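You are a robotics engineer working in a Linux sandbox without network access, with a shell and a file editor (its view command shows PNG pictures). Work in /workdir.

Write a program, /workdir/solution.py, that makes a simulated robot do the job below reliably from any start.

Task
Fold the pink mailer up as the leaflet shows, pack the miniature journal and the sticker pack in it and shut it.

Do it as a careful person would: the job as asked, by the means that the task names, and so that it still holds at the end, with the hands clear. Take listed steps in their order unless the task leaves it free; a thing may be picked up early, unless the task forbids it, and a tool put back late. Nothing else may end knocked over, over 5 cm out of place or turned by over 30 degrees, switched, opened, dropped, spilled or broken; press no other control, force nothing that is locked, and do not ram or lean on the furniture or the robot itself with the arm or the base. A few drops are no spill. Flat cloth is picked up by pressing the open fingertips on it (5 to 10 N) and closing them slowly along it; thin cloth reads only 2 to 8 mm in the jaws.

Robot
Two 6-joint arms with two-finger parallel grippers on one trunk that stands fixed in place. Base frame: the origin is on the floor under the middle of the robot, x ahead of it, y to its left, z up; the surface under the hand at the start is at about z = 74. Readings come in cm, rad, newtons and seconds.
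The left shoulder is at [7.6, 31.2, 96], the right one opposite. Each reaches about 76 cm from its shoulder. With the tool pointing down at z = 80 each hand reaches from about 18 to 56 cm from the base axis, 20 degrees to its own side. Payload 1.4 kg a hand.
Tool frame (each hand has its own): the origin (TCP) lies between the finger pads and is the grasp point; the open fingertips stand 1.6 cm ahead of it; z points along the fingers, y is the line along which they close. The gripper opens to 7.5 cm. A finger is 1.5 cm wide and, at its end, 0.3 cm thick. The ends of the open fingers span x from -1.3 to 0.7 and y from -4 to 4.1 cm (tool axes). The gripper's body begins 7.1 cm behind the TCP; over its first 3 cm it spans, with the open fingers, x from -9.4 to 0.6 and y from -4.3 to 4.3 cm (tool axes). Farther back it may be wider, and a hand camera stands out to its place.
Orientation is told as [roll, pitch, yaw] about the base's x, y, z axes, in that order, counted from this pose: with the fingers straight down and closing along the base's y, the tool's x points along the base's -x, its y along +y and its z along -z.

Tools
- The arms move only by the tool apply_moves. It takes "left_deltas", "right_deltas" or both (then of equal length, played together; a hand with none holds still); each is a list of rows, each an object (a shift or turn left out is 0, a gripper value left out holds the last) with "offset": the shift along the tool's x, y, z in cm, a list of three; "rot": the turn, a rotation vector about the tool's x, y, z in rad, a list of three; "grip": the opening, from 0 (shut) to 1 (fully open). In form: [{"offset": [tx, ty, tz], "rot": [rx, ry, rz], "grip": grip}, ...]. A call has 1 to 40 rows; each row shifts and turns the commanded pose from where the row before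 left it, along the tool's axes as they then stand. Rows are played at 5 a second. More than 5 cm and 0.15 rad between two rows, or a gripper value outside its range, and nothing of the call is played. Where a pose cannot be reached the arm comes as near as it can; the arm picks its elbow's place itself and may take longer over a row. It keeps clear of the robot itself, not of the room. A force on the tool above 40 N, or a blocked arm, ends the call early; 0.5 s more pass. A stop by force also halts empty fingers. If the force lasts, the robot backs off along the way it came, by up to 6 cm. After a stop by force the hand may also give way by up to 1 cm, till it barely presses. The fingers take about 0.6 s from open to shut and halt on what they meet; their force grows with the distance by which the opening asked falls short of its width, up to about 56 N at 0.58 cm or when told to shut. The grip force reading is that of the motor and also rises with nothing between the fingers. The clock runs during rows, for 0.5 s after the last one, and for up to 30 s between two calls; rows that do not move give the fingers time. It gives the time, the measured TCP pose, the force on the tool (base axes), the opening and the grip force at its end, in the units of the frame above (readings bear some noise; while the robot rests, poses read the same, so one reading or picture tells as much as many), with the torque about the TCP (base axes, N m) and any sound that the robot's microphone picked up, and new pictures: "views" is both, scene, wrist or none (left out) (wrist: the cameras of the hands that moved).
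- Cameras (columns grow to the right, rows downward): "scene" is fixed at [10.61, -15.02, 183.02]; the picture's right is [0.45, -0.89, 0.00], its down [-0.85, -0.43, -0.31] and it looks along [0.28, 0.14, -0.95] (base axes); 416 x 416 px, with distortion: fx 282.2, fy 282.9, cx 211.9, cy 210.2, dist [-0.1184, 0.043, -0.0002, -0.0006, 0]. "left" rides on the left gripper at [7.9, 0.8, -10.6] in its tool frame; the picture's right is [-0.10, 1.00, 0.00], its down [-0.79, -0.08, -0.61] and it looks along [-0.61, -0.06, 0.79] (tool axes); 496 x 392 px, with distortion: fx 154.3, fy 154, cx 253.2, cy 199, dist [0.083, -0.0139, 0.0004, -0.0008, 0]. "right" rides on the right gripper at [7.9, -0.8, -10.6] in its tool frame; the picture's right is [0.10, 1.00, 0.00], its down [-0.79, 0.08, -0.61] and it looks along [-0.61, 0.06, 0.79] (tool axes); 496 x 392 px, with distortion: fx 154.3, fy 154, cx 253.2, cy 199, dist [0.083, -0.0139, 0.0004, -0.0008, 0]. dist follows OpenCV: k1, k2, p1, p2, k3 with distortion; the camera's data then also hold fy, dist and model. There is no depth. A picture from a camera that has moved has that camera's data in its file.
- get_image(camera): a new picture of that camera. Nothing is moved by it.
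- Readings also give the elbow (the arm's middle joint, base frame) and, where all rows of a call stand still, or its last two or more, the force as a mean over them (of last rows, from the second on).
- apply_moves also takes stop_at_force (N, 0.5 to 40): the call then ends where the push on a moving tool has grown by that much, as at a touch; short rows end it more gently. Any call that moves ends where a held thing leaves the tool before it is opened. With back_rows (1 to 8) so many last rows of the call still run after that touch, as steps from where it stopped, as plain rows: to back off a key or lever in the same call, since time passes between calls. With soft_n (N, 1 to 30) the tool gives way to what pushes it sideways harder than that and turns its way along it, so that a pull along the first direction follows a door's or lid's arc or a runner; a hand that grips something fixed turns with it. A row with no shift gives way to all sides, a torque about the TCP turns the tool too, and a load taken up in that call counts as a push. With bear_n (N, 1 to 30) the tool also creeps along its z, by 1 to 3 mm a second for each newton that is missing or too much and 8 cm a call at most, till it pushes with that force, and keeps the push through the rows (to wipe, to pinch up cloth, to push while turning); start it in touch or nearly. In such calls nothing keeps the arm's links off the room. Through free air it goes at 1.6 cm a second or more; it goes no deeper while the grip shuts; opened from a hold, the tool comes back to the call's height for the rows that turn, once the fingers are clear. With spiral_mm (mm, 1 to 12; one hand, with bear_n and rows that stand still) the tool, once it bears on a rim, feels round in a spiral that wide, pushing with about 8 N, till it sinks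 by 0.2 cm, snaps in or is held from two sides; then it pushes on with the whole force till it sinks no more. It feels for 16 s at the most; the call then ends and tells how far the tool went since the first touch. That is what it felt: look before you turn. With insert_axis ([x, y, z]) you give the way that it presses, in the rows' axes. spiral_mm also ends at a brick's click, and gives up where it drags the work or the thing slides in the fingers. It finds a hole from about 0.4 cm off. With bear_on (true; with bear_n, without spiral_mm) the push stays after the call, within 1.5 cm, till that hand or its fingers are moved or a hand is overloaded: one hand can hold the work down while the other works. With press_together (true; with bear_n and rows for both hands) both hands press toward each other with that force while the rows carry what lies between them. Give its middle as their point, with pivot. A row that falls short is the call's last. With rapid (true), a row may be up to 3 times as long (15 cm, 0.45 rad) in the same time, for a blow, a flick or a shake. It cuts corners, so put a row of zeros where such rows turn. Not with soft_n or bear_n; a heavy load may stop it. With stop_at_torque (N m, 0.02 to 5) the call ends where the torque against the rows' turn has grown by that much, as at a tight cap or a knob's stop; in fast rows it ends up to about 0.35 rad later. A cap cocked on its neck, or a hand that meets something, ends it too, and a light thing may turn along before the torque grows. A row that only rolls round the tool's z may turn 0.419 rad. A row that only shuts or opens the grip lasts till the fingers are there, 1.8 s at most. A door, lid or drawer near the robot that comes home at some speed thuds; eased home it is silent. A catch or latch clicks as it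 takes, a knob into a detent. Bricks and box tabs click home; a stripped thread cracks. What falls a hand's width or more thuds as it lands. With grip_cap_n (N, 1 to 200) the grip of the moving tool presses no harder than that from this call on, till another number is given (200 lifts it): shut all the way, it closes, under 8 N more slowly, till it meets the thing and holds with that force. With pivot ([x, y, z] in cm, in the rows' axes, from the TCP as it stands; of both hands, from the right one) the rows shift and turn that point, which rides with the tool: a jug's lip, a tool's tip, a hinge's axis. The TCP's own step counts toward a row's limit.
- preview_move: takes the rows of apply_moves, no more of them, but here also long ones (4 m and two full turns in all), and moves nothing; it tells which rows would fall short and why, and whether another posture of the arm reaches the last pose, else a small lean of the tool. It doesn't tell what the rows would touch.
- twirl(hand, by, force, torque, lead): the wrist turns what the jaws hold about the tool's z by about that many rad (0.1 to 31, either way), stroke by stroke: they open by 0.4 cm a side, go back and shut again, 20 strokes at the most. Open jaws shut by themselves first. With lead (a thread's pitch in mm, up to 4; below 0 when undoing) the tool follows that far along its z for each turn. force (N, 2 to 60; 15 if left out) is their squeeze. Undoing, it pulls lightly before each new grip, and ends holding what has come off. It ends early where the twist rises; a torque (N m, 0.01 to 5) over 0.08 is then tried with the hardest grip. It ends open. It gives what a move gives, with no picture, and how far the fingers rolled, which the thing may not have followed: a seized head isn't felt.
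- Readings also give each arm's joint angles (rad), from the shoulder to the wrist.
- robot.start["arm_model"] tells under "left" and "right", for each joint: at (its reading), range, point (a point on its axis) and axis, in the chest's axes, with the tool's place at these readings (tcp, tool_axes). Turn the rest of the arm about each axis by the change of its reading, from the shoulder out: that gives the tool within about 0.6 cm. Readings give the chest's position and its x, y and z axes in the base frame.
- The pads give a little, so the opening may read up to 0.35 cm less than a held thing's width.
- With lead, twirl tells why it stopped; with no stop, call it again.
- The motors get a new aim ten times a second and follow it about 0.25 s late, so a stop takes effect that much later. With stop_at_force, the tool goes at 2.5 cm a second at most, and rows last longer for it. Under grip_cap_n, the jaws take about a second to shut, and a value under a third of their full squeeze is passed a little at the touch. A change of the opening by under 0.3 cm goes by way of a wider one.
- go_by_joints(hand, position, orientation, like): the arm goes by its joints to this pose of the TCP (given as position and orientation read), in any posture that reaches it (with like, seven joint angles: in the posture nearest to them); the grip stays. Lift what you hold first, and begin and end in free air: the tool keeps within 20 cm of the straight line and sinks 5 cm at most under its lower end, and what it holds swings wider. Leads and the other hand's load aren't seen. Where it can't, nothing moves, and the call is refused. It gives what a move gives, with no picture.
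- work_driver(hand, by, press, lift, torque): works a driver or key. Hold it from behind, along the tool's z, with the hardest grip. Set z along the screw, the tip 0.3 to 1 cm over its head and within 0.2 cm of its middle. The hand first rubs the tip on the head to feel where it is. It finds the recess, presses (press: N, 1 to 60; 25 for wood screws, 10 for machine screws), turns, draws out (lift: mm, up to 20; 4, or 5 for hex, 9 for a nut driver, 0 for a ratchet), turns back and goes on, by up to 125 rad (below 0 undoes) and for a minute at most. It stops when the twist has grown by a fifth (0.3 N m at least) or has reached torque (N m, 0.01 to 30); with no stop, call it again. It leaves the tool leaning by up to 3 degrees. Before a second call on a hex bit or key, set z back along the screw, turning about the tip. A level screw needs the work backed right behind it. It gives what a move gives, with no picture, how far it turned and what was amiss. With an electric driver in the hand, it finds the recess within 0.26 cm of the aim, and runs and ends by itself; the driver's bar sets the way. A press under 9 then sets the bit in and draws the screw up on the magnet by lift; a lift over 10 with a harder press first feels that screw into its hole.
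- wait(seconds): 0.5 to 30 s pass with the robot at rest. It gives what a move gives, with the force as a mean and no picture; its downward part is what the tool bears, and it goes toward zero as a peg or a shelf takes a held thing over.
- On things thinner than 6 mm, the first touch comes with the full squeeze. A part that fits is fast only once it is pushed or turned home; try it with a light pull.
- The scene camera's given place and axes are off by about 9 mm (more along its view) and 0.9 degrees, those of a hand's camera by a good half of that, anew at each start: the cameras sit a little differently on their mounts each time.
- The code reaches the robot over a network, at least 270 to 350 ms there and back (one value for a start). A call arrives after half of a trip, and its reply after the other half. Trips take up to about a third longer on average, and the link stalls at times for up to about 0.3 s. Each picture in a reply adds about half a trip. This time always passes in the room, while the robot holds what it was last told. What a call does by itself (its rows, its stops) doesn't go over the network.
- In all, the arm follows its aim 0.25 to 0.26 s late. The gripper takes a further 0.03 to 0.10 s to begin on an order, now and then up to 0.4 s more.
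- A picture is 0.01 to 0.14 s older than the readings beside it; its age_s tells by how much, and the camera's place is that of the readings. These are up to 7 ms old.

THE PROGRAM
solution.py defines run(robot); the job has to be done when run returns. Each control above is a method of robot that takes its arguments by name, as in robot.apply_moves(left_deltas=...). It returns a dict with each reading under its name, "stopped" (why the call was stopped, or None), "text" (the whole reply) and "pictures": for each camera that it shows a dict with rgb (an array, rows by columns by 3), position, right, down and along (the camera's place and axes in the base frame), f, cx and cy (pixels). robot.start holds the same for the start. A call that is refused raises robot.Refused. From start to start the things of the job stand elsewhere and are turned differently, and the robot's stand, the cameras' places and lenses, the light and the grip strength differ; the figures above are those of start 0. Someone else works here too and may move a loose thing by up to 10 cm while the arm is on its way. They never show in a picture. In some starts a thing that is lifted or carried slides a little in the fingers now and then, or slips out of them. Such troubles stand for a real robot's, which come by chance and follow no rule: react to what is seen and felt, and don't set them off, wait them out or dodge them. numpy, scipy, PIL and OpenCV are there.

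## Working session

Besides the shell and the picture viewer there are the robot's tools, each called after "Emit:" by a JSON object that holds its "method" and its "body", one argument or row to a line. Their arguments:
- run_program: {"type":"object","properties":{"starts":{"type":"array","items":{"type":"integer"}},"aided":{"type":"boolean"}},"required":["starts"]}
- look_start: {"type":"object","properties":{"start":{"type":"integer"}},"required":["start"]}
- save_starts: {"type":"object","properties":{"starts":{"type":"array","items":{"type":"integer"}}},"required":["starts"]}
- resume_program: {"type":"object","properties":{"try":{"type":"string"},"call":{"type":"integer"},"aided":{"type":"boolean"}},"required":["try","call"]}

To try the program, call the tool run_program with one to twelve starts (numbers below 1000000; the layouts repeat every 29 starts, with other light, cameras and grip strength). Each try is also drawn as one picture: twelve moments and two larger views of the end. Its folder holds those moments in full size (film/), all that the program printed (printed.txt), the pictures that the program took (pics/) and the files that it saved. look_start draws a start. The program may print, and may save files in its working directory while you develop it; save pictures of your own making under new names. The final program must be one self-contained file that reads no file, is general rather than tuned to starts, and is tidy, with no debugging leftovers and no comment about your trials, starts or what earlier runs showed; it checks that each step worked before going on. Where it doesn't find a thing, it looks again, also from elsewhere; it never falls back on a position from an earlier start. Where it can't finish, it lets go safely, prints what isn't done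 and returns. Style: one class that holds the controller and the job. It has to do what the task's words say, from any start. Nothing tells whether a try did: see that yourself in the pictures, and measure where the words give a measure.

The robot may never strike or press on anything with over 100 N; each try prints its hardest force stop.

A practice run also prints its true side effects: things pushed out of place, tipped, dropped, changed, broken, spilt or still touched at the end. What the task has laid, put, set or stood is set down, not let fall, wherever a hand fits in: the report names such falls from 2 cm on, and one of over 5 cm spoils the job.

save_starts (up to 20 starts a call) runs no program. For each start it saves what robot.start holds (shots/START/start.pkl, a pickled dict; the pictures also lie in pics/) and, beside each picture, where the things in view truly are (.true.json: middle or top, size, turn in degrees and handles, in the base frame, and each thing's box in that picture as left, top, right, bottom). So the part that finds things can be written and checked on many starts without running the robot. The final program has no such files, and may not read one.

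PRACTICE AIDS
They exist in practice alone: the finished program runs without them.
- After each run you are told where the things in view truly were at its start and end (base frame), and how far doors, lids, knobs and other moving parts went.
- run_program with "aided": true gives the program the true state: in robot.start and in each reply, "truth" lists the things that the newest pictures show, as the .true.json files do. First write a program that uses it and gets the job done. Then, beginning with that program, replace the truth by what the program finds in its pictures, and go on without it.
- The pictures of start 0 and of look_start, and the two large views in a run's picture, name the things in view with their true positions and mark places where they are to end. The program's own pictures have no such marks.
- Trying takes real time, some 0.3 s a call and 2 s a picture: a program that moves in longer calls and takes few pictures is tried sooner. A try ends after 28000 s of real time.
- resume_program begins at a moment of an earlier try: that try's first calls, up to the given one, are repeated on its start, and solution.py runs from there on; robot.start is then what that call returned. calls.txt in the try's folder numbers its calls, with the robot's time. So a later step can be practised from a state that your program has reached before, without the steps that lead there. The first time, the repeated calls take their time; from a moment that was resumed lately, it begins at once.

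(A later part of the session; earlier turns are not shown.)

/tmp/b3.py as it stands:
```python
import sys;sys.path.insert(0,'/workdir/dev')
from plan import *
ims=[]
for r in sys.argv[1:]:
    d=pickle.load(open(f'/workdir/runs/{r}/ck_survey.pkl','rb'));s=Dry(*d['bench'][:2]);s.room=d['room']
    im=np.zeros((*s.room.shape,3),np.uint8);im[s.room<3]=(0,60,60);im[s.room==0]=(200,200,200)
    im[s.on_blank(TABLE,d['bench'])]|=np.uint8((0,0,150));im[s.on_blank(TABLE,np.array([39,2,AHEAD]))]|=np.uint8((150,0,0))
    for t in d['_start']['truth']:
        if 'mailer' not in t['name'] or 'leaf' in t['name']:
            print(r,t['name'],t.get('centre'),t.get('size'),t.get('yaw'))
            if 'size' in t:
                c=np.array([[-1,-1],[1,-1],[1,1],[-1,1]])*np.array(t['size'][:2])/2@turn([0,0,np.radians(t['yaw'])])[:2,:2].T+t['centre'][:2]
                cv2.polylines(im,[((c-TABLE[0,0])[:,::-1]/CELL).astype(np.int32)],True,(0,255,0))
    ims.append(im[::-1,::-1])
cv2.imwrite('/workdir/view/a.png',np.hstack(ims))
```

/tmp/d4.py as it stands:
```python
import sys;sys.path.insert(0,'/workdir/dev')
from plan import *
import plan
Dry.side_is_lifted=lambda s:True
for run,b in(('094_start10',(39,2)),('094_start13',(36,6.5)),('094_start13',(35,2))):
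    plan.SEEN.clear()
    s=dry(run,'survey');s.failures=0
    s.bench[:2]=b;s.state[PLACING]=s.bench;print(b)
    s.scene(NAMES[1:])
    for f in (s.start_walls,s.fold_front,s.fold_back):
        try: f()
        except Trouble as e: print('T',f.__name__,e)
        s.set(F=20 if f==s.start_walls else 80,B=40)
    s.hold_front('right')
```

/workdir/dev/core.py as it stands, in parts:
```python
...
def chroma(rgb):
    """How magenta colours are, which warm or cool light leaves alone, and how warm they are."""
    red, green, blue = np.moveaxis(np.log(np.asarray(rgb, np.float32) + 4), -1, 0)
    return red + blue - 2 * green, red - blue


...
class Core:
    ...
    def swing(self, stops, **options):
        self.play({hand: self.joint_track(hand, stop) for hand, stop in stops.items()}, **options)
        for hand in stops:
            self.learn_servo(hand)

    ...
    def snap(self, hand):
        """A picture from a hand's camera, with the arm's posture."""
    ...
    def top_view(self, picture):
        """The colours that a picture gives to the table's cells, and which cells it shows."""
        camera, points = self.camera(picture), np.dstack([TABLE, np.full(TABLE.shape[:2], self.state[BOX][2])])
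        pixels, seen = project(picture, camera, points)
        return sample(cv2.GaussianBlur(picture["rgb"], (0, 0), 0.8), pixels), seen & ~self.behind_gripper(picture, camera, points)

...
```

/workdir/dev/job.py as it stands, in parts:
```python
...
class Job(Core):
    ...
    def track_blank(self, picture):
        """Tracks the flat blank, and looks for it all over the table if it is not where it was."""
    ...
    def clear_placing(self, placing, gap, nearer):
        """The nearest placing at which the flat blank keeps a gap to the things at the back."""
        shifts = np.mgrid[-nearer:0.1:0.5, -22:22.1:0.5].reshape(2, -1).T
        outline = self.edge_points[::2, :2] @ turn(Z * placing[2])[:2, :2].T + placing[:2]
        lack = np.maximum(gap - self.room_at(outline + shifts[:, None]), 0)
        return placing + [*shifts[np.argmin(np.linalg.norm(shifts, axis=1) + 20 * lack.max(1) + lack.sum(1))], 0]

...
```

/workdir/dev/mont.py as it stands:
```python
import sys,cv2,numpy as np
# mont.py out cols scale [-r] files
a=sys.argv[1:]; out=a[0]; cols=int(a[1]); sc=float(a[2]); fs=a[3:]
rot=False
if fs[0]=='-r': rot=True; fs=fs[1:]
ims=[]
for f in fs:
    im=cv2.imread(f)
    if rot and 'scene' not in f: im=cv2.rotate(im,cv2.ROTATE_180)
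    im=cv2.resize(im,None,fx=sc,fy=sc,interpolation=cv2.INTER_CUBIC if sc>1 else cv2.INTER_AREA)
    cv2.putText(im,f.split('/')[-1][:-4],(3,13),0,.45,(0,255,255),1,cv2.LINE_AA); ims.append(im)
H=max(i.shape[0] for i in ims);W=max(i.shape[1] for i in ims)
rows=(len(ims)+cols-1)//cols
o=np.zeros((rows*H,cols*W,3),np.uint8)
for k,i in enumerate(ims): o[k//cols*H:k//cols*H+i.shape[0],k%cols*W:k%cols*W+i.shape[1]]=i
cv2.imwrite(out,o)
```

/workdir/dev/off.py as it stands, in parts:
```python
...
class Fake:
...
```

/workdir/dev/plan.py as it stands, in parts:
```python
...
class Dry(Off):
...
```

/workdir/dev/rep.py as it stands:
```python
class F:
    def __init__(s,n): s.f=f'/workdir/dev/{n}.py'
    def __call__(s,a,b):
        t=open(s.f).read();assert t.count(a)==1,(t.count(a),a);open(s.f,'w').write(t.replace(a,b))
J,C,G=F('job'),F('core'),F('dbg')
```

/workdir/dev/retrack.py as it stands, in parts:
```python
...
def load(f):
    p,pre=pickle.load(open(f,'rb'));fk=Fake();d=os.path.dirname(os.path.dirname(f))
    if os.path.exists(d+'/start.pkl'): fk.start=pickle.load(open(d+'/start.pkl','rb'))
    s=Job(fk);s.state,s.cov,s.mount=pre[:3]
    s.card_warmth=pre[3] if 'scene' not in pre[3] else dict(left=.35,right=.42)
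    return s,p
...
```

```bash
cd /workdir; dev/Z 230 | grep -v NEAREST
```

```text
== 095_start10
[505] CK shut t 1201.9 M(39.4 1.0 0.1 -89.0 0.0) J(40.6 4.5 1.2 86.0 0.0) P(40.2 -2.4 1.1 -88.0 0.0) B=91 lid=91
== 095_start13
[169] TROUBLE a move ended early (left hand out of reach, approached as far as the arm can: row 4 (row 4: the arm would meet the robot's body; short by 0.9 cm and 0.0 rad)) ['fold_front:518']
[228] EXC AssertionError('front') ['exp:3', 'go:64']
== 095_start19
[311] TEXT stopped in row 1 (right hand) 40 N; the commanded pose is now the measured one
[312] TROUBLE row 1 (right hand) 40 N ['build_side:725', 'seat_tabs:674']
[521] CK shut t 1209.5 M(38.2 -0.5 0.1 -91.0 0.0) J(39.2 3.2 1.2 85.0 0.0) P(38.5 -3.8 1.1 -89.0 0.0) B=91 lid=91 Lt=83 Li=96
== 095_start20
[137] TROUBLE a move ended early (right hand out of reach, approached as far as the arm can: row 13 (row 13: the arm would meet the robot's body; short by 0.5 cm and 0.087 rad)) ['calibrate:405']
[268] EXC AssertionError('cal') ['exp:3', 'go:64']
== 095_start21
[462] CK shut t 1140.7 M(36.7 -0.5 0.1 -91.0 0.0) J(37.6 2.7 1.2 -94.0 0.0) B=91 lid=91
== 095_start23
[473] CK shut t 1192.8 M(38.5 1.1 0.1 -87.0 0.0) J(39.6 5.0 1.2 -92.0 0.0) P(39.3 -1.9 1.1 95.0 0.0) lid=91 Li=96
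== 095_start24
[329] TROUBLE row 2 (right hand): the held thing left the tool ['build_side:725', 'seat_tabs:668']
[518] CK shut t 1241.7 M(37.2 0.2 0.1 -88.0 0.0) P(38.2 -3.0 1.1 95.0 0.0) B=91 lid=90 Lt=78 Li=101
== 095_start25
[471] CK shut t 1139.5 M(38.2 -0.1 0.1 -89.0 0.0) J(39.3 3.4 1.2 -89.0 0.0) P(38.8 -3.6 1.1 -89.0 0.0) lid=91 Lt=83 Li=96
== 095_start26
[47] TROUBLE the left hand cannot reach [ 71.2 -16.1  80.2] ['put_aside:312', 'pick:276', 'pull_item:267']
[462] EXC AssertionError('packJ') ['exp:3', 'go:64']
== 095_start27
[452] CK shut t 1107.8 M(38.5 -0.3 0.1 -88.0 0.0) P(39.7 -3.7 1.1 94.0 0.0) B=91 lid=91 tuck=89
== 095_start28
[463] CK shut t 1128.3 M(36.3 0.4 0.1 -87.0 0.0) J(37.2 4.0 1.2 -89.0 0.0) P(37.4 -3.0 1.1 -84.0 0.0)
```

```bash
cd /workdir; grep -E "item|TROUBLE|CK" runs/095_start26/log.txt | cut -c1-150 | awk 'NR<=42 || /seek/' | grep -v " s (" | grep -v " s None" | head -50; python3 - <<'E'
import pickle
for n in (20,26,13): d=pickle.load(open(f'/workdir/runs/095_start{n}/ck_survey.pkl','rb'));print(d['card_warmth'],d['bench'],d['edge'])
E
```

```text
[43] item survey:194 3 j ('(42.7 26.5 131.6)', 0.21) (42.0 27.1 132.0)
[43] item survey:194 12 j ('(42.7 26.4 131.4)', 0.2) (42.0 27.1 132.0)
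[43] item survey:194 14 j ('(74.8 -15.7 60.8)', 1.03) (42.0 27.1 132.0)
[43] item survey:194 16 j ('(74.8 -15.3 90.0)', 0.72) (42.0 27.1 132.0)
[43] item survey:194 18 j ('(75.3 -14.6 110.0)', 0.87) (42.0 27.1 132.0)
[43] item survey:194 20 j ('(42.6 26.5 131.4)', 0.22) (42.0 27.1 132.0)
[43] item survey:194 22 j ('(42.4 26.8 131.1)', 0.24) (42.0 27.1 132.0)
[43] item survey:194 24 j ('(42.9 25.9 133.4)', 0.31) (42.0 27.1 132.0)
[43] item survey:194 33 j ('(42.9 26.2 133.5)', 0.26) (42.0 27.1 132.0)
[43] item survey:194 35 j ('(42.7 24.1 162.0)', 0.87) (42.0 27.1 132.0)
[43] item survey:194 37 j ('(43.2 24.9 147.7)', 0.86) (42.0 27.1 132.0)
[43] item survey:194 39 j ('(80.8 -1.5 110.0)', 0.7) (42.0 27.1 132.0)
[43] item survey:194 41 j ('(84.9 -11.8 0.0)', 0.98) (42.0 27.1 132.0)
[43] item survey:194 43 j None (42.0 27.1 132.0)
[43] CK survey t 82.8 real 66 M(44.6 -0.7 0.1 -56.0 0.0) J(42.0 27.1 0.9 132.0 0.0) P(56.2 -33.2 0.8 163.0 0.0)
[44] . seek_item:229 L(-25.0 12.4 14.0) w0.00/41.8 | 
[45] item seek_item:230 45 j ('(71.2 -16.1 121.5)', 0.53) (42.0 27.1 132.0)
[46] . seek_item:229 L(0.0 -1.4 14.0) w0.00/41.7 | 
[47] item seek_item:230 47 j ('(74.9 -14.8 100.0)', 0.82) (42.0 27.1 132.0)
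[47] TROUBLE the left hand cannot reach [ 71.2 -16.1  80.2] ['put_aside:312', 'pick:276', 'pull_item:267']
[53] . seek_item:229 L(-0.1 -1.6 14.0) w0.00/41.3 | 
[54] item seek_item:230 54 j ('(74.6 -14.8 108.1)', 0.84) (42.0 27.1 132.0)
[55] . seek_item:229 L(-0.1 -1.6 13.9) w0.00/42.1 | 
[56] item seek_item:230 56 j ('(75.0 -14.0 130.0)', 2.3) (42.0 27.1 132.0)
[57] . seek_item:229 L(-30.7 19.0 14.0) w0.00/42.2 | 
[58] item seek_item:230 58 j ('(73.4 -15.4 85.4)', 0.6) (42.0 27.1 132.0)
[59] . seek_item:229 L(-0.0 -1.4 13.9) w0.00/41.3 | 
[60] item seek_item:230 60 j ('(74.7 -14.3 90.0)', 2.62) (42.0 27.1 132.0)
[66] . seek_item:229 L(-0.0 -1.5 13.8) w0.00/41.9 | 
[67] item seek_item:230 67 j ('(75.6 -14.5 80.0)', 2.24) (42.0 27.1 132.0)
[68] . seek_item:229 L(-0.1 -1.5 13.6) e(-0.0 0.0 -0.4) w0.00/41.8 | 
[69] item seek_item:230 69 j ('(75.6 -14.5 104.1)', 0.73) (42.0 27.1 132.0)
[75] . seek_item:229 L(-0.0 -1.5 14.0) w0.00/41.3 | 
[76] item seek_item:230 76 j ('(75.2 -13.2 110.0)', 2.64) (42.0 27.1 132.0)
[77] . seek_item:229 L(-0.0 -1.5 13.9) w0.00/41.4 | 
[78] item seek_item:230 78 j ('(76.2 -14.2 90.0)', 0.97) (42.0 27.1 132.0)
[79] . seek_item:229 L(-30.8 19.0 14.0) w0.00/41.9 | 
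[80] item seek_item:230 80 j ('(42.4 27.1 131.7)', 0.3) (42.0 27.1 132.0)
[83] . seek_item:229 L(-25.7 12.4 14.2) w0.00/36.0 | 
[84] item seek_item:230 84 j ('(51.9 29.3 130.0)', 0.81) (51.7 29.3 131.0)
[85] . seek_item:229 L(-31.9 19.6 14.1) w0.00/36.2 | 
[86] item seek_item:230 86 j ('(51.8 29.2 127.9)', 0.26) (51.7 29.3 131.0)
[99] . seek_item:229 R(26.3 -19.1 14.0) w0.00/41.2 | 
[101] . seek_item:229 R(32.4 -23.2 14.1) w0.00/42.0 | 
[345] . seek_item:229 L(-42.8 1.8 14.0) w0.00/41.4 | F=89 B=85
[346] item seek_item:230 346 j ('(86.2 -27.7 170.0)', 0.86) (41.7 44.2 90.0)
[347] . seek_item:229 L(-23.0 4.6 13.8) w0.00/41.2 | 
[348] item seek_item:230 348 j ('(82.4 -2.0 90.0)', 1.23) (41.7 44.2 90.0)
[349] . seek_item:229 L(-35.7 4.7 13.9) w0.00/41.2 | 
[350] item seek_item:230 350 j ('(86.7 -26.5 180.0)', 0.71) (41.7 44.2 90.0)
{'left': np.float32(0.32567024), 'right': np.float32(0.36380577)} [36.         10.         -1.57079633] 21.0
{'left': np.float32(0.48969698), 'right': np.float32(0.4724853)} [39.          2.         -1.57079633] 29.5
{'left': np.float32(0.44186687), 'right': np.float32(0.37556887)} [36.          6.5        -1.57079633] 24.5
```

```bash
cd /workdir; python3 dev/mont.py view/a.png 2 0.7 runs/095_start26/ov/0045l.jpg runs/095_start26/ov/0346l.jpg; cat dev/retrack.py | head -14
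```

```text
"retrack.py files: replays saved tracking problems"
import sys;sys.path.insert(0,'/workdir/dev')
from off import *
import re,time,dbg
def load(f):
    p,pre=pickle.load(open(f,'rb'));fk=Fake();d=os.path.dirname(os.path.dirname(f))
    if os.path.exists(d+'/start.pkl'): fk.start=pickle.load(open(d+'/start.pkl','rb'))
    s=Job(fk);s.state,s.cov,s.mount=pre[:3]
    s.card_warmth=pre[3] if 'scene' not in pre[3] else dict(left=.35,right=.42)
    return s,p
def draw(s,p,state):
    im=cv2.resize(p['rgb'][...,::-1],None,fx=2,fy=2,interpolation=cv2.INTER_CUBIC);im=(255*(im/255)**.75).astype(np.uint8)
    cam=s.camera(p,state);poses,P,_,_=s.edge_geometry(state,cam[0]);uv,ok=project(p,cam,P);ok&=s.first_hit(poses,cam[0],P-cam[0])[1]>.97
    for u in uv[ok]: cv2.circle(im,tuple(int(a) for a in u*2+1),1,(255,255,0),-1)
```

View /workdir/view/a.png

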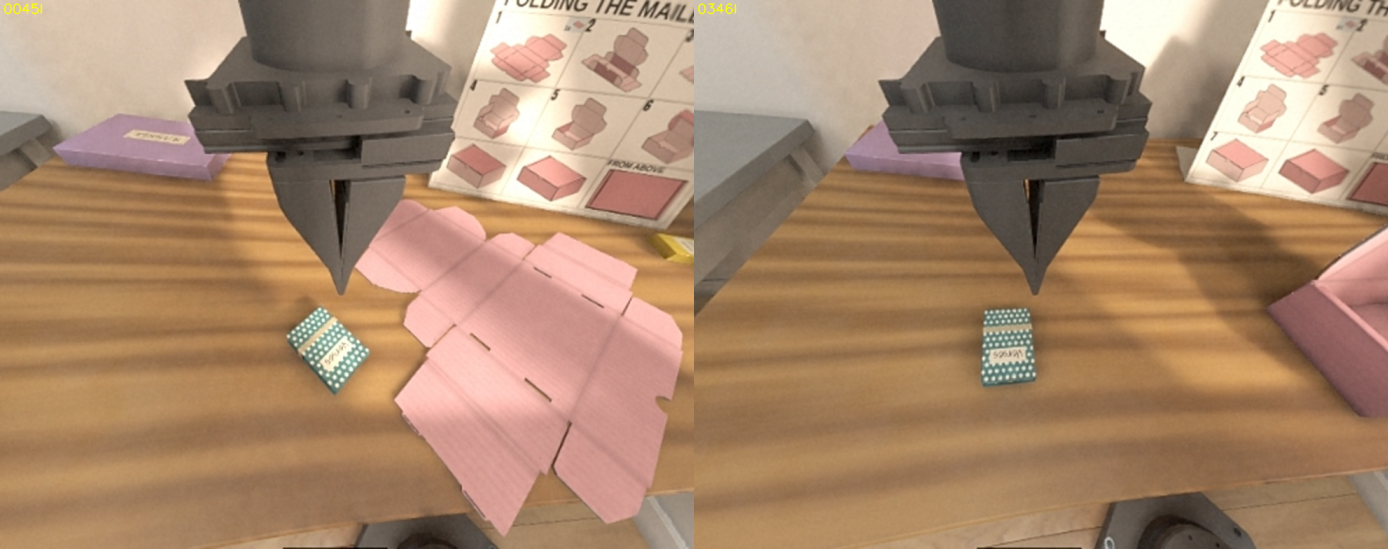

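```bash
cd /workdir; cat > /tmp/i1.py <<'E'
import sys;sys.path.insert(0,'/workdir/dev')
from off import *
import re,glob
from multiprocessing import Pool
def load(f):
    p,pre=pickle.load(open(f,'rb'));fk=Fake();d=os.path.dirname(os.path.dirname(f));fk.start=pickle.load(open(d+'/start.pkl','rb'))
    s=Job(fk);s.state,s.cov,s.mount,s.card_warmth=pre;c=pickle.load(open(d+'/ck_survey.pkl','rb'));s.room,s.edge=c['room'],c['edge'];return s,p
def f(r):
    L=re.findall(r'item (?:seek_item|pick):\d+ (\d+) j',open(r+'/log.txt').read());I,O=[],[]
    for n in L[:6]:
        s,p=load(f'{r}/ov/{int(n):04d}.pkl');t=p['truth'].get('miniature journal')
        if not t: continue
        c,seen=s.top_view(p);m,w=chroma(c);d=np.linalg.norm(TABLE-t['centre'][:2],axis=2);ok=seen&(c[...,1]>15)&(c[...,0]<240)&(m<0)
        v=m+w-s.card_warmth['left'];I.append(np.c_[v,m][seen&(d<2.7)]);O.append(((ok&(d>8)&(v<-.4)).sum(),(ok&(d>8)&(v<-.4)&(s.room>0)&(TABLE[...,0]>s.edge)&(TABLE[...,0]<68)).sum(),(ok&(d<6)&(v<-.4)).sum()))
    I=np.concatenate(I);return r[-11:],round(float(s.card_warmth['left']),2),np.percentile(I[:,0],[25,50,75]).round(2),np.percentile(I[:,1],[25,50,75]).round(2),np.max(O,0)[:2],np.min(O,0)[2]
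with Pool(8) as P:
    for o in P.map(f,sorted(glob.glob('/workdir/runs/09[045]_start*'))): print(*o)
E
python3 /tmp/i1.py
```

```text
multiprocessing.pool.RemoteTraceback: 
"""
Traceback (most recent call last):
  File "/tmp/i1.py", line 14, in f
    v=m+w-s.card_warmth['left'];I.append(np.c_[v,m][seen&(d<2.7)]);O.append(((ok&(d>8)&(v<-.4)).sum(),(ok&(d>8)&(v<-.4)&(s.room>0)&(TABLE[...,0]>s.edge)&(TABLE[...,0]<68)).sum(),(ok&(d<6)&(v<-.4)).sum()))
                                         ~~~~~~~~~~^^^^^^^^^^^^^^
IndexError: boolean index did not match indexed array along axis 1; size of axis is 1152 but size of corresponding boolean axis is 576
"""

The above exception was the direct cause of the following exception:

Traceback (most recent call last):
  File "/tmp/i1.py", line 17, in <module>
    for o in P.map(f,sorted(glob.glob('/workdir/runs/09[045]_start*'))): print(*o)
             ~~~~~^^^^^^^^^^^^^^^^^^^^^^^^^^^^^^^^^^^^^^^^^^^^^^^^^^^^^
IndexError: boolean index did not match indexed array along axis 1; size of axis is 1152 but size of corresponding boolean axis is 576
```

```bash
cd /workdir; sed -i 's/np.c_\[v,m\]/np.dstack([v,m])/' /tmp/i1.py; python3 /tmp/i1.py | sort -k2 -n | cut -c3-
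```

```text
94_start8 0.2 [-0.84 -0.58 -0.25] [-0.31 -0.22 -0.16] [0 0] 619
4_start14 0.25 [-0.72 -0.56 -0.28] [-0.26 -0.2  -0.12] [0 0] 561
90_start0 0.28 [-0.61 -0.45 -0.23] [-0.19 -0.14 -0.07] [0 0] 502
4_start18 0.28 [-0.75 -0.61 -0.29] [-0.29 -0.23 -0.17] [0 0] 579
5_start24 0.28 [-0.81 -0.59 -0.27] [-0.28 -0.2  -0.14] [0 0] 569
90_start6 0.3 [-0.72 -0.53 -0.27] [-0.27 -0.21 -0.13] [0 0] 584
90_start9 0.32 [-0.72 -0.49 -0.2 ] [-0.24 -0.16 -0.09] [0 0] 556
4_start12 0.33 [-0.77 -0.6  -0.35] [-0.29 -0.22 -0.13] [0 0] 584
4_start16 0.33 [-0.69 -0.51 -0.2 ] [-0.21 -0.15 -0.08] [0 0] 558
5_start20 0.33 [-0.83 -0.67 -0.36] [-0.29 -0.23 -0.14] [0 0] 590
5_start28 0.33 [-0.84 -0.68 -0.46] [-0.3  -0.24 -0.17] [0 0] 580
90_start2 0.34 [-0.6  -0.46 -0.23] [-0.2  -0.17 -0.13] [0 0] 450
4_start11 0.34 [-0.66 -0.53 -0.28] [-0.21 -0.16 -0.07] [0 0] 485
4_start17 0.34 [-0.74 -0.53 -0.31] [-0.28 -0.22 -0.17] [2 0] 620
5_start23 0.35 [-0.69 -0.51 -0.24] [-0.25 -0.19 -0.14] [27 27] 513
5_start27 0.36 [-0.79 -0.64 -0.3 ] [-0.29 -0.22 -0.16] [0 0] 592
5_start25 0.39 [-0.71 -0.56 -0.27] [-0.26 -0.2  -0.14] [2 0] 539
90_start4 0.41 [-0.76 -0.56 -0.3 ] [-0.26 -0.2  -0.14] [11  0] 591
4_start15 0.41 [-0.63 -0.47 -0.29] [-0.22 -0.17 -0.11] [0 0] 545
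90_start3 0.42 [-0.78 -0.58 -0.28] [-0.3  -0.22 -0.17] [0 0] 585
90_start7 0.42 [-0.67 -0.52 -0.27] [-0.22 -0.17 -0.12] [0 0] 585
90_start5 0.44 [-0.9  -0.71 -0.4 ] [-0.34 -0.26 -0.16] [0 0] 626
4_start13 0.44 [-0.73 -0.56 -0.28] [-0.26 -0.2  -0.14] [0 0] 636
5_start13 0.44 [-0.73 -0.55 -0.28] [-0.27 -0.21 -0.15] [0 0] 630
5_start19 0.47 [-0.76 -0.6  -0.32] [-0.3  -0.23 -0.17] [0 0] 614
4_start10 0.48 [-0.75 -0.52 -0.28] [-0.31 -0.23 -0.15] [3 0] 630
5_start10 0.48 [-0.76 -0.54 -0.29] [-0.31 -0.23 -0.16] [3 0] 613
5_start21 0.48 [-0.9  -0.7  -0.36] [-0.38 -0.28 -0.21] [0 0] 632
5_start26 0.49 [-0.8  -0.61 -0.39] [-0.3  -0.22 -0.15] [22  0] 0
```

```bash
cd /workdir; cd dev; python3 - <<'E'
from rep import *
C("""        mask = (seen & (colours[..., 1] > 15) & (teal if name == "journal" else yellow)).astype(np.float32)
""","""        seen &= (colours[..., 1] > 15) & (TABLE[..., 0] < 72)
        mask = (seen & (teal & (colours[..., 0] < 240) if name == "journal" else yellow)).astype(np.float32)
""")
E
cd ..; W=130 dev/R 095_start20 "CK asideP" TROUBLE | grep -v track_bl | tail -32 | cut -c1-130; cat > /tmp/b4.py <<'E'
import sys;sys.path.insert(0,'/workdir/dev')
from plan import *
import glob
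for r in sorted(glob.glob('/workdir/runs/095_start*'))+['/workdir/runs/090_start7','/workdir/runs/080_start22']:
    d=pickle.load(open(r+'/ck_survey.pkl','rb'));s=Dry(*d['bench'][:2]);s.room,s.edge=d['room'],d['edge']
    x0=max(39,s.edge+9);o=[]
    for yaw,near in((0,0),(0,3),(8,0),(8,1),(15,0),(15,1)):
        o.append(s.clear_placing(np.array([x0,2,AHEAD+rad(yaw)]),2.5,near)[:2])
    if o[0][1]!=2: print(r[-12:],s.edge,*o)
E
python3 /tmp/b4.py; python3 /tmp/b3.py 095_start20 095_start21 >/dev/null
```

```text
[88] drag_blank:369 L(-10.8 0.8 4.3) R(10.8 5.1 4.5)
[89] drag_blank:370 L(-10.8 1.1 0.6) f(0 0 -6) R(10.9 4.9 0.6) f(-1 0 -6)
[90] drag_blank:374 L(-8.0 -3.8 0.6) f(2 -2 -5) R(10.9 7.4 0.5) f(-2 2 -7) | M(35.5 9.6 0.1 -97.0 0.0)
[91] drag_blank:376 L(-8.0 -3.8 0.6) e(0.2 0.4 0.2) f(1 -2 -5) R(10.9 7.4 0.5) f(-2 2 -7)
[92] drag_blank:378 L(-8.0 -3.7 3.6) R(10.5 7.5 3.7) f(0 0 -2)
[93] square_up:385 L(-15.0 3.9 16.0) R(14.9 4.0 16.0)
[96] drag_blank:369 L(-11.0 2.5 4.4) R(11.0 3.3 4.5)
[97] drag_blank:370 L(-11.0 2.5 0.6) f(0 0 -6) R(11.0 3.4 0.6) f(0 0 -6)
[98] drag_blank:374 L(-10.7 1.6 0.6) f(0 -3 -6) R(11.0 3.9 0.4) f(0 2 -6) | M(35.4 9.4 0.1 -94.0 0.0)
[99] drag_blank:376 L(-10.6 1.4 0.6) e(0.0 0.4 0.2) f(0 -3 -6) R(11.0 3.9 0.5) f(0 3 -5)
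[100] drag_blank:378 L(-10.4 1.6 3.5) R(10.8 4.1 3.8) e(-0.4 0.2 0.3) f(0 0 -2)
[101] square_up:385 L(-15.0 4.1 16.0) R(15.0 4.1 16.0)
[104] calibrate:401 R(29.9 -4.5 18.1) e(-0.1 0.5 0.0)
[105] calibrate:405 L(-23.0 -1.9 9.0)
[107] calibrate:405 L(1.0 -0.9 5.0)
[109] calibrate:405 L(-5.9 10.1 6.2)
[111] calibrate:405 L(-20.0 0.9 9.9)
[113] calibrate:405 L(-19.0 -9.0 17.0)
[115] calibrate:405 L(-9.9 -11.0 8.1)
[117] calibrate:405 L(-3.0 -3.0 6.0)
[119] calibrate:405 L(-14.0 1.9 9.9)
[121] calibrate:405 L(-12.0 -1.0 10.9)
[123] calibrate:401 L(-30.0 -5.0 18.0)
[124] calibrate:405 R(23.1 -2.0 9.0)
[126] calibrate:405 R(-1.0 -0.9 5.0)
[128] calibrate:405 R(6.0 10.1 5.9)
[130] calibrate:405 R(20.0 1.1 10.0)
[132] calibrate:405 R(18.9 -9.0 17.0)
[134] calibrate:405 R(9.9 -11.1 8.0)
[136] TEXT right hand out of reach, approached as far as the arm can: row 13 (row 13: the arm would meet the robot's body; short b
[137] calibrate:405 R(6.0 -7.0 5.8)
[137] TROUBLE a move ended early (right hand out of reach, approached as far as the arm can: row 13 (row 13: the arm would meet th
/095_start13 24.5 [39.  14.5] [36.   6.5] [39. 11.] [38.  10.5] [39.  8.] [38.  7.]
/095_start20 21.0 [39.  11.5] [36. 10.] [39.  8.] [38.5  7.5] [39.   4.5] [39.   4.5]
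s/090_start7 23.5 [39.   9.5] [38.5  9.5] [39.  7.] [39.  7.] [39.   4.5] [39.   4.5]
```

View /workdir/view/a.png

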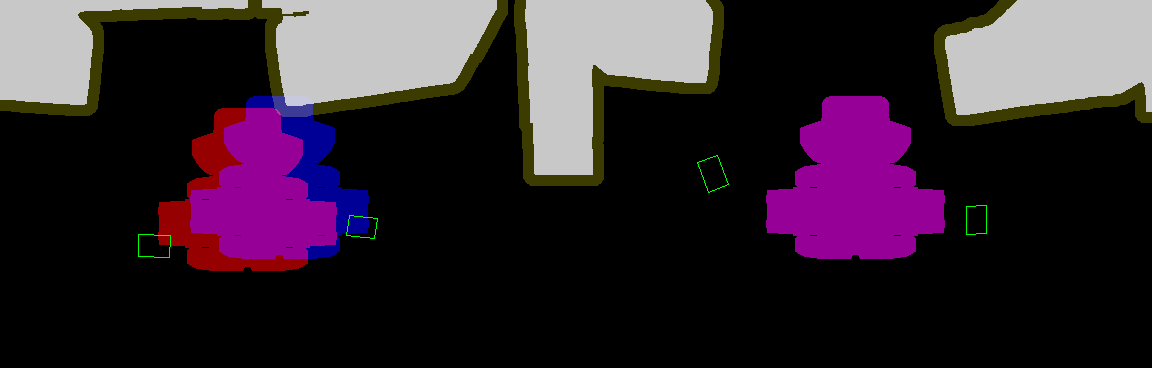

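```bash
cd /workdir; cd dev; python3 - <<'E'
from rep import *
J("""        self.bench = self.clear_placing(np.array([max(39, self.edge + 9), 2, AHEAD]), 2.5, np.clip(30 - self.edge, 0, 3))
""","""        benches = [self.clear_placing(np.array([max(39, self.edge + 9), 2, AHEAD + skew]), 2.5, 0) for skew in (0, 0.09, 0.18, 0.27)]
        self.bench = min(benches, key=lambda bench: max(abs(bench[1]), 8))
""")
J("self.bench[:2] = max(39, self.edge + 7), 0","self.bench = np.array([max(39, self.edge + 7), 0, AHEAD])")
J("""                    self.swing({hand: stop})
                    self.track_blank(self.snap(hand))
""","""                    with suppress(Trouble):
                        self.swing({hand: stop})
                    self.track_blank(self.snap(hand))
""")
E
cd ..; sed -i "s/^for run,b in.*/for run,b in(('095_start13',(39,8,AHEAD+.27)),('095_start20',(39,7,AHEAD+.18)),('095_start13',(38,9.5,AHEAD+.33))):/; s/s.bench\[:2\]=b/s.bench[:]=b/" /tmp/d4.py; python3 /tmp/d4.py; W=160 dev/R 095_start19 "seat_tabs" "CK lockL" | grep -E "seat_tabs|TROUBLE|CK|TEXT" | cut -c1-130;  W=140 dev/R 095_start24 "roll_side" "CK sideL" | grep -E "seat_tabs|TROUBLE|CK|TEXT|finish|TRUE" | cut -c1-130
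```

```text
== 095_start13 [36.    6.5  -1.57]
(39, 8, -1.3007963267948965)
<module>:11/start_walls:507/crank_front:471 l plate -1.5 @[-19.4  -3.9   8.8]
<module>:11/fold_front:520 l other 0.1 @[ -2.8 -11.3   0.9]
<module>:11/fold_front:521 r other -0.3 @[1.5 1.2 0.4]
== 095_start20 [36.   10.   -1.57]
(39, 7, -1.3907963267948966)
<module>:11/start_walls:507/crank_front:471 l plate 0.9 @[-19.4  -3.9   8.8]
<module>:11/fold_front:520 l other 0.1 @[ -2.8 -11.3   0.9]
<module>:11/fold_front:521 r other -0.3 @[1.5 1.2 0.4]
== 095_start13 [36.    6.5  -1.57]
(38, 9.5, -1.2407963267948965)
<module>:11/start_walls:507/crank_front:471 l plate -3.9 @[-19.4  -3.9   8.8]
<module>:11/fold_front:517 l plate 0.8 @[-14.  -6.  12.]
<module>:11/fold_front:520 l other 0.1 @[ -2.8 -11.3   0.9]
<module>:11/fold_front:521 r other -0.3 @[1.5 1.2 0.4]
[243] seat_tabs:667 L(-7.8 3.2 2.1) e(0.7 -0.4 0.0) f(-1 3 -2) w3.63/0.7 | Lt=77 Li=74
[244] TEXT stopped in row 9 (left hand): the held thing left the tool; the commanded pose is now the measured one
[245] seat_tabs:668 L(-9.4 3.3 2.2) w0.96/3.0
[246] seat_tabs:669 L(-9.3 3.3 2.2) w0.86/56.7
[247] seat_tabs:673 L(-9.5 2.8 1.5) e(0.0 -0.5 -0.2) f(0 1 -14) w1.58/0.1 | Li=107
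[248] seat_tabs:674 L(-9.3 2.8 1.5) e(0.1 -0.5 -0.2) f(-1 1 -13) w0.86/57.1 | Li=111
[249] seat_tabs:675 L(-9.4 2.8 1.5) e(0.1 -0.5 -0.2) f(0 1 -13) w0.92/7.2 | Lt=72
[250] seat_tabs:676 L(-9.2 2.9 1.6) e(0.3 -0.4 -0.1) f(0 2 -14) w1.65/0.1
[251] seat_tabs:673 L(-9.2 2.9 1.6) e(0.3 -0.4 -0.1) f(0 2 -15) w1.65/0.4
[252] seat_tabs:674 L(-9.4 2.9 1.6) e(0.1 -0.4 -0.1) f(0 2 -15) w0.86/57.0 | Lt=69
[253] seat_tabs:675 L(-9.4 2.9 1.6) e(0.1 -0.4 -0.1) f(0 2 -15) w0.92/6.9
[254] seat_tabs:676 L(-9.2 2.9 1.6) e(0.3 -0.4 -0.1) f(0 2 -15) w1.65/0.0
[255] seat_tabs:673 L(-9.3 2.6 1.3) e(0.2 -0.7 -0.4) f(0 3 -18) w1.62/0.2
[256] seat_tabs:674 L(-9.5 2.7 1.4) e(-0.0 -0.6 -0.3) f(0 2 -17) w0.86/57.2
[257] seat_tabs:675 L(-9.5 2.7 1.3) e(-0.0 -0.6 -0.3) f(0 2 -17) w0.92/6.9 | Lt=72
[258] seat_tabs:676 L(-9.3 2.7 1.4) e(0.2 -0.6 -0.3) f(0 2 -17) w1.65/0.1 | Li=107
[259] seat_tabs:673 L(-9.3 2.7 1.3) e(0.2 -0.6 -0.4) f(0 2 -18) w1.58/0.4
[260] seat_tabs:674 L(-9.5 2.7 1.4) e(0.0 -0.6 -0.3) f(0 1 -17) w0.86/57.5 | Li=111
[261] seat_tabs:675 L(-9.3 2.7 1.4) e(0.1 -0.6 -0.3) f(0 3 -18) w0.92/7.3 | Li=108
[262] TEXT heard: click, click
[262] seat_tabs:676 L(-9.3 2.7 1.2) e(0.2 -0.6 -0.4) f(0 2 -18) w1.65/0.1 | Lt=82 Li=98
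[262] CK lockL t 600.4
[266] seat_tabs:667 L(-7.5 3.5 2.2) e(1.0 -0.1 0.1) f(-2 0 0) w3.63/0.4 | Li=79
[267] TEXT stopped in row 9 (left hand): the held thing left the tool; the commanded pose is now the measured one
[268] seat_tabs:668 L(-9.3 3.5 2.2) f(-1 -2 3) w1.02/0.9
[269] seat_tabs:669 L(-9.3 3.5 2.2) f(-1 -2 3) w0.86/44.8
[270] seat_tabs:673 L(-9.2 2.8 1.4) e(0.3 -0.5 -0.3) f(-1 0 -12) w1.72/7.7 | Lt=70 Li=104
[271] seat_tabs:674 L(-9.3 2.8 1.4) e(0.2 -0.5 -0.3) f(-1 0 -12) w0.86/53.6 | Li=111
[272] seat_tabs:675 L(-9.2 2.9 1.4) e(0.3 -0.4 -0.3) f(-1 0 -12) w0.92/6.6
[273] seat_tabs:676 L(-9.2 2.9 1.4) e(0.3 -0.4 -0.3) f(-1 0 -13) w1.62/0.3
[274] seat_tabs:673 L(-9.3 3.0 1.4) e(0.2 -0.3 -0.3) f(-1 0 -13) w1.62/0.3
[275] seat_tabs:674 L(-9.4 3.0 1.4) e(0.1 -0.3 -0.3) f(-1 0 -13) w0.86/53.8
[276] seat_tabs:675 L(-9.4 3.0 1.5) f(-1 0 -13) w0.92/7.1
[277] seat_tabs:676 L(-9.2 3.0 1.5) e(0.3 -0.3 -0.2) f(-1 0 -13) w1.65/0.3
[278] seat_tabs:673 L(-9.3 2.8 1.3) e(0.2 -0.5 -0.4) f(-1 0 -16) w1.62/0.2
[279] seat_tabs:674 L(-9.5 2.8 1.3) e(0.0 -0.5 -0.4) f(-1 0 -16) w0.86/53.8
[280] seat_tabs:675 L(-9.5 2.8 1.3) e(-0.0 -0.5 -0.4) f(-1 0 -16) w0.92/7.9 | Li=108
[281] TEXT heard: click, click
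[281] seat_tabs:676 L(-9.3 2.8 1.1) e(0.2 -0.5 -0.6) f(-1 -1 -15) w1.62/0.0 | Lt=81 Li=99
[281] CK lockL t 659.2
[282] finish_side:734 L(-9.3 2.7 1.1) e(0.2 -0.6 -0.6) f(-1 -1 -20) w1.62/0.2
[284] finish_side:736 L(-9.3 0.5 2.8) e(0.2 0.5 0.3) w1.62/0.0
[291] CK sideL t 679.9
```

```bash
cd /workdir; W=150 dev/R 095_start19 "CK sideL" "CK sideR" | sed -n '/seat_tabs/,$p' | grep -Ev "seat_tabs:67[356]|glance|back_off|release|step_aside" | cut -c1-135 | head -40;  W=150 dev/R 095_start24 "CK sideL" "CK sideR" | sed -n '/seat_tabs/,/TROUBLE/p' | cut -c1-130 | head -9
```

```text
[306] seat_tabs:667 R(8.5 3.3 1.8) e(-0.0 -0.3 -0.3) w3.56/1.2 | Ri=61
[307] TEXT stopped in row 9 (right hand): the held thing left the tool; the commanded pose is now the measured one
[308] play:269 R(9.7 3.3 2.0) e(0.2 -0.2 -0.4) f(0 -1 2) w0.96/6.9 L(-9.5 0.1 2.3) f(0 -1 -12) w0.86/56.7 | Rt=70 Ri=110
[308] seat_tabs:668 R(9.7 3.3 2.0) e(0.2 -0.2 -0.4) f(0 -1 2) w0.96/6.9
[309] seat_tabs:669 R(9.6 3.2 2.0) e(0.2 -0.3 -0.4) w0.86/57.0
[311] TEXT stopped in row 1 (right hand): the force on the tool passed its limit at 40 N (the readings are from after the stop); the co
[312] seat_tabs:674 R(9.7 3.0 1.9) w0.86/56.9 | Rt=74 Ri=106
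[312] TROUBLE a move ended early (stopped in row 1 (right hand): the force on the tool passed its limit at 40 N (the readings are from 
[312]  TRUE M(39.4 -0.7 0.1 -90.0 0.0) J(43.1 43.4 0.9 90.0 0.0) P(41.6 -42.4 0.8 -92.0 0.0) B=85 Lt=88 Li=93 Rt=74 Ri=106
[324] hold_side:694 L(-9.4 -1.1 10.0) w4.95/0.1
[325] hold_side:695 L(-9.8 -0.1 2.4) w4.95/0.0
[326] hold_side:696 L(-9.5 0.0 2.4) f(0 -1 2) w0.86/57.1 | Lt=85
[327] hold_side:697 L(-9.5 -0.0 2.4) f(0 -1 2) w0.86/56.8
[328] hold_side:701 L(-9.2 0.1 2.4) f(-1 -1 2) w0.86/57.0 | Li=96
[329] hold_side:702 L(-9.3 -0.1 2.2) f(-1 -1 -7) w0.86/56.5
[334] roll_side:650 L(-10.2 -0.3 2.5) e(-0.4 -0.3 -0.1) f(1 1 -4) w0.86/56.7 | M(39.1 -0.5 1.1 -91.0 5.0)
[335] roll_side:651 R(23.5 -1.9 0.6) e(0.0 -0.4 -0.3) f(0 2 1)
[336] roll_side:652 R(19.7 -1.7 1.1) f(-2 2 -1)
[337] roll_side:654 L(-9.3 -0.4 2.1) e(0.2 -0.4 -0.4) f(-1 0 -13) w0.86/56.9 | M(39.3 -1.3 0.1 -92.0 0.0)
[338] roll_side:656 R(17.7 -1.7 1.1) f(-1 2 0)
[339] roll_side:658 R(15.5 -1.7 2.8) e(-0.3 -0.2 0.5) f(-2 2 0)
[340] roll_side:658 R(13.5 -1.6 4.4) e(-0.4 -0.1 0.5) f(-2 1 -1)
[341] roll_side:658 R(11.8 -1.5 5.3) e(-0.4 0.0 0.5)
[342] roll_side:658 R(10.8 -1.8 5.2) f(-4 2 -2)
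[343] roll_side:658 R(11.2 -1.7 5.0) e(0.4 -0.2 -1.1) f(-2 1 3) w1.19/0.0 | Rt=77
[344] roll_side:658 R(9.1 -1.7 7.3) w5.28/0.6 | Ri=102
[345] roll_side:658 R(8.3 -2.0 5.9) e(0.1 -0.5 -0.8) f(1 0 2) w6.20/0.1
[346] roll_side:658 R(8.5 -2.5 4.0) e(0.7 -1.0 -1.1) f(1 0 2) w5.81/0.0
[347] roll_side:659 R(8.6 -2.4 2.1) e(0.4 -0.9 -0.8) w3.93/0.0
[348] TEXT heard: click, click
[348] seat_tabs:667 R(8.7 3.3 1.7) e(0.2 -0.3 -0.4) w3.56/0.3 | Rt=81 Ri=98
[349] TEXT stopped in row 9 (right hand): the held thing left the tool; the commanded pose is now the measured one
[350] play:269 R(9.8 3.4 2.0) e(0.3 -0.1 -0.4) f(0 -2 2) w0.96/2.5 L(-9.4 -0.3 2.2) e(0.1 -0.3 -0.3) f(-1 -1 -11) w0.86/56.8
[350] seat_tabs:668 R(9.8 3.4 2.0) e(0.3 -0.1 -0.4) f(0 -2 2) w0.96/2.5
[351] seat_tabs:669 R(9.7 3.4 2.1) e(0.2 -0.1 -0.3) f(0 -2 2) w0.86/54.0
[353] seat_tabs:674 R(9.8 2.8 1.4) e(0.3 -0.5 -0.3) f(0 0 -13) w0.86/57.1
[355] CK lockR t 814.1
[356] finish_side:734 R(9.9 2.6 1.1) e(0.4 -0.7 -0.6) f(0 0 -21) w1.65/0.8
[357] dwell
[358] finish_side:736 R(9.5 0.2 2.6) w1.65/0.2 | F=89
[325] seat_tabs:667 R(8.2 3.1 1.9) e(-0.3 -0.5 -0.2) f(0 3 -2) w3.60/1.2 | Ri=61
[326] TEXT stopped in row 9 (right hand): the held thing left the tool; the commanded pose is now the measured one
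[327] TEXT stopped in row 2 (right hand): the held thing left the tool; the commanded pose is now the measured one
[328] TEXT stopped in row 2 (right hand): the held thing left the tool; the commanded pose is now the measured one
[329] TEXT stopped in row 2 (right hand): the held thing left the tool; the commanded pose is now the measured one
[329] play:269 R(9.6 3.4 1.9) w1.32/0.1 L(-9.5 0.3 2.4) w0.86/53.6 | M(40.2 -0.3 0.2 -89.0 0.0) Rt=70 Ri=108
[329] play:269 R(9.6 3.4 1.9) w1.32/0.1 L(-9.5 0.3 2.4) w0.86/53.6
[329] play:269 R(9.6 3.4 1.9) w1.32/0.1 L(-9.5 0.3 2.4) w0.86/53.6
[329] seat_tabs:668 R(9.6 3.4 1.9) w1.32/0.1
```

```bash
cd /workdir; sed -i 's/for yaw,near in.*/for yaw,near in((0,0),(0,1),(3.5,1),(7,0),(7,1),(0,1.5)):/; s/,2.5,near/,GAP,near/; s/^import glob/import glob;GAP=float(sys.argv[1])/' /tmp/b4.py; python3 /tmp/b4.py 1.5; python3 /tmp/b4.py 1;  sed -i "s/^for run,b in.*/for run,b in(('095_start13',(38,8,AHEAD+.12)),('095_start20',(38,10,AHEAD)),('095_start13',(37.2,9.5,AHEAD+.06))):/; s/s.failures=0/s.failures=0;s.below=3.5/" /tmp/d4.py; python3 /tmp/d4.py | grep -E "^\(|plate" | sed -E 's/^(\S+) .*(plate [^]]*\]).*/\1 \2/'
```

```text
/095_start13 24.5 [39. 13.] [38. 10.] [38.   9.5] [39.  10.5] [38.   8.5] [37.5  8.5]
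/095_start20 21.0 [39.  10.5] [38.5 10. ] [38.   8.5] [39.  7.] [38.5  7. ] [38.5 10. ]
s/090_start7 23.5 [39.   8.5] [38.5  8.5] [39.   7.5] [39.   6.5] [38.  6.] [38.5  8.5]
/095_start13 24.5 [39.  11.5] [38.   8.5] [38.  8.] [39. 10.] [38.  7.] [37.5  6.5]
/095_start20 21.0 [39. 10.] [38.5  9.5] [38.5  8. ] [39.   6.5] [38.5  6.5] [38.5  9.5]
s/090_start7 23.5 [39.  8.] [38.5  8. ] [39.  7.] [39.  6.] [38.   5.5] [38.5  8. ]
(38, 8, -1.4507963267948965)
<module>:11/start_walls:507/crank_front:471 plate 1.6 @[-19.4  -3.9   8.8]
<module>:11/fold_front:523 plate 1.8 @[-2.8 -5.3  4.8]
(38, 10, -1.5707963267948966)
<module>:11/fold_front:523 plate 1.8 @[-2.8 -5.9  4.8]
(37.2, 9.5, -1.5107963267948965)
<module>:11/fold_front:519 plate 1.8 @[ -2.8 -12.3   5.9]
<module>:11/fold_front:525 plate 1.3 @[-2.8 -8.8  4.4]
```

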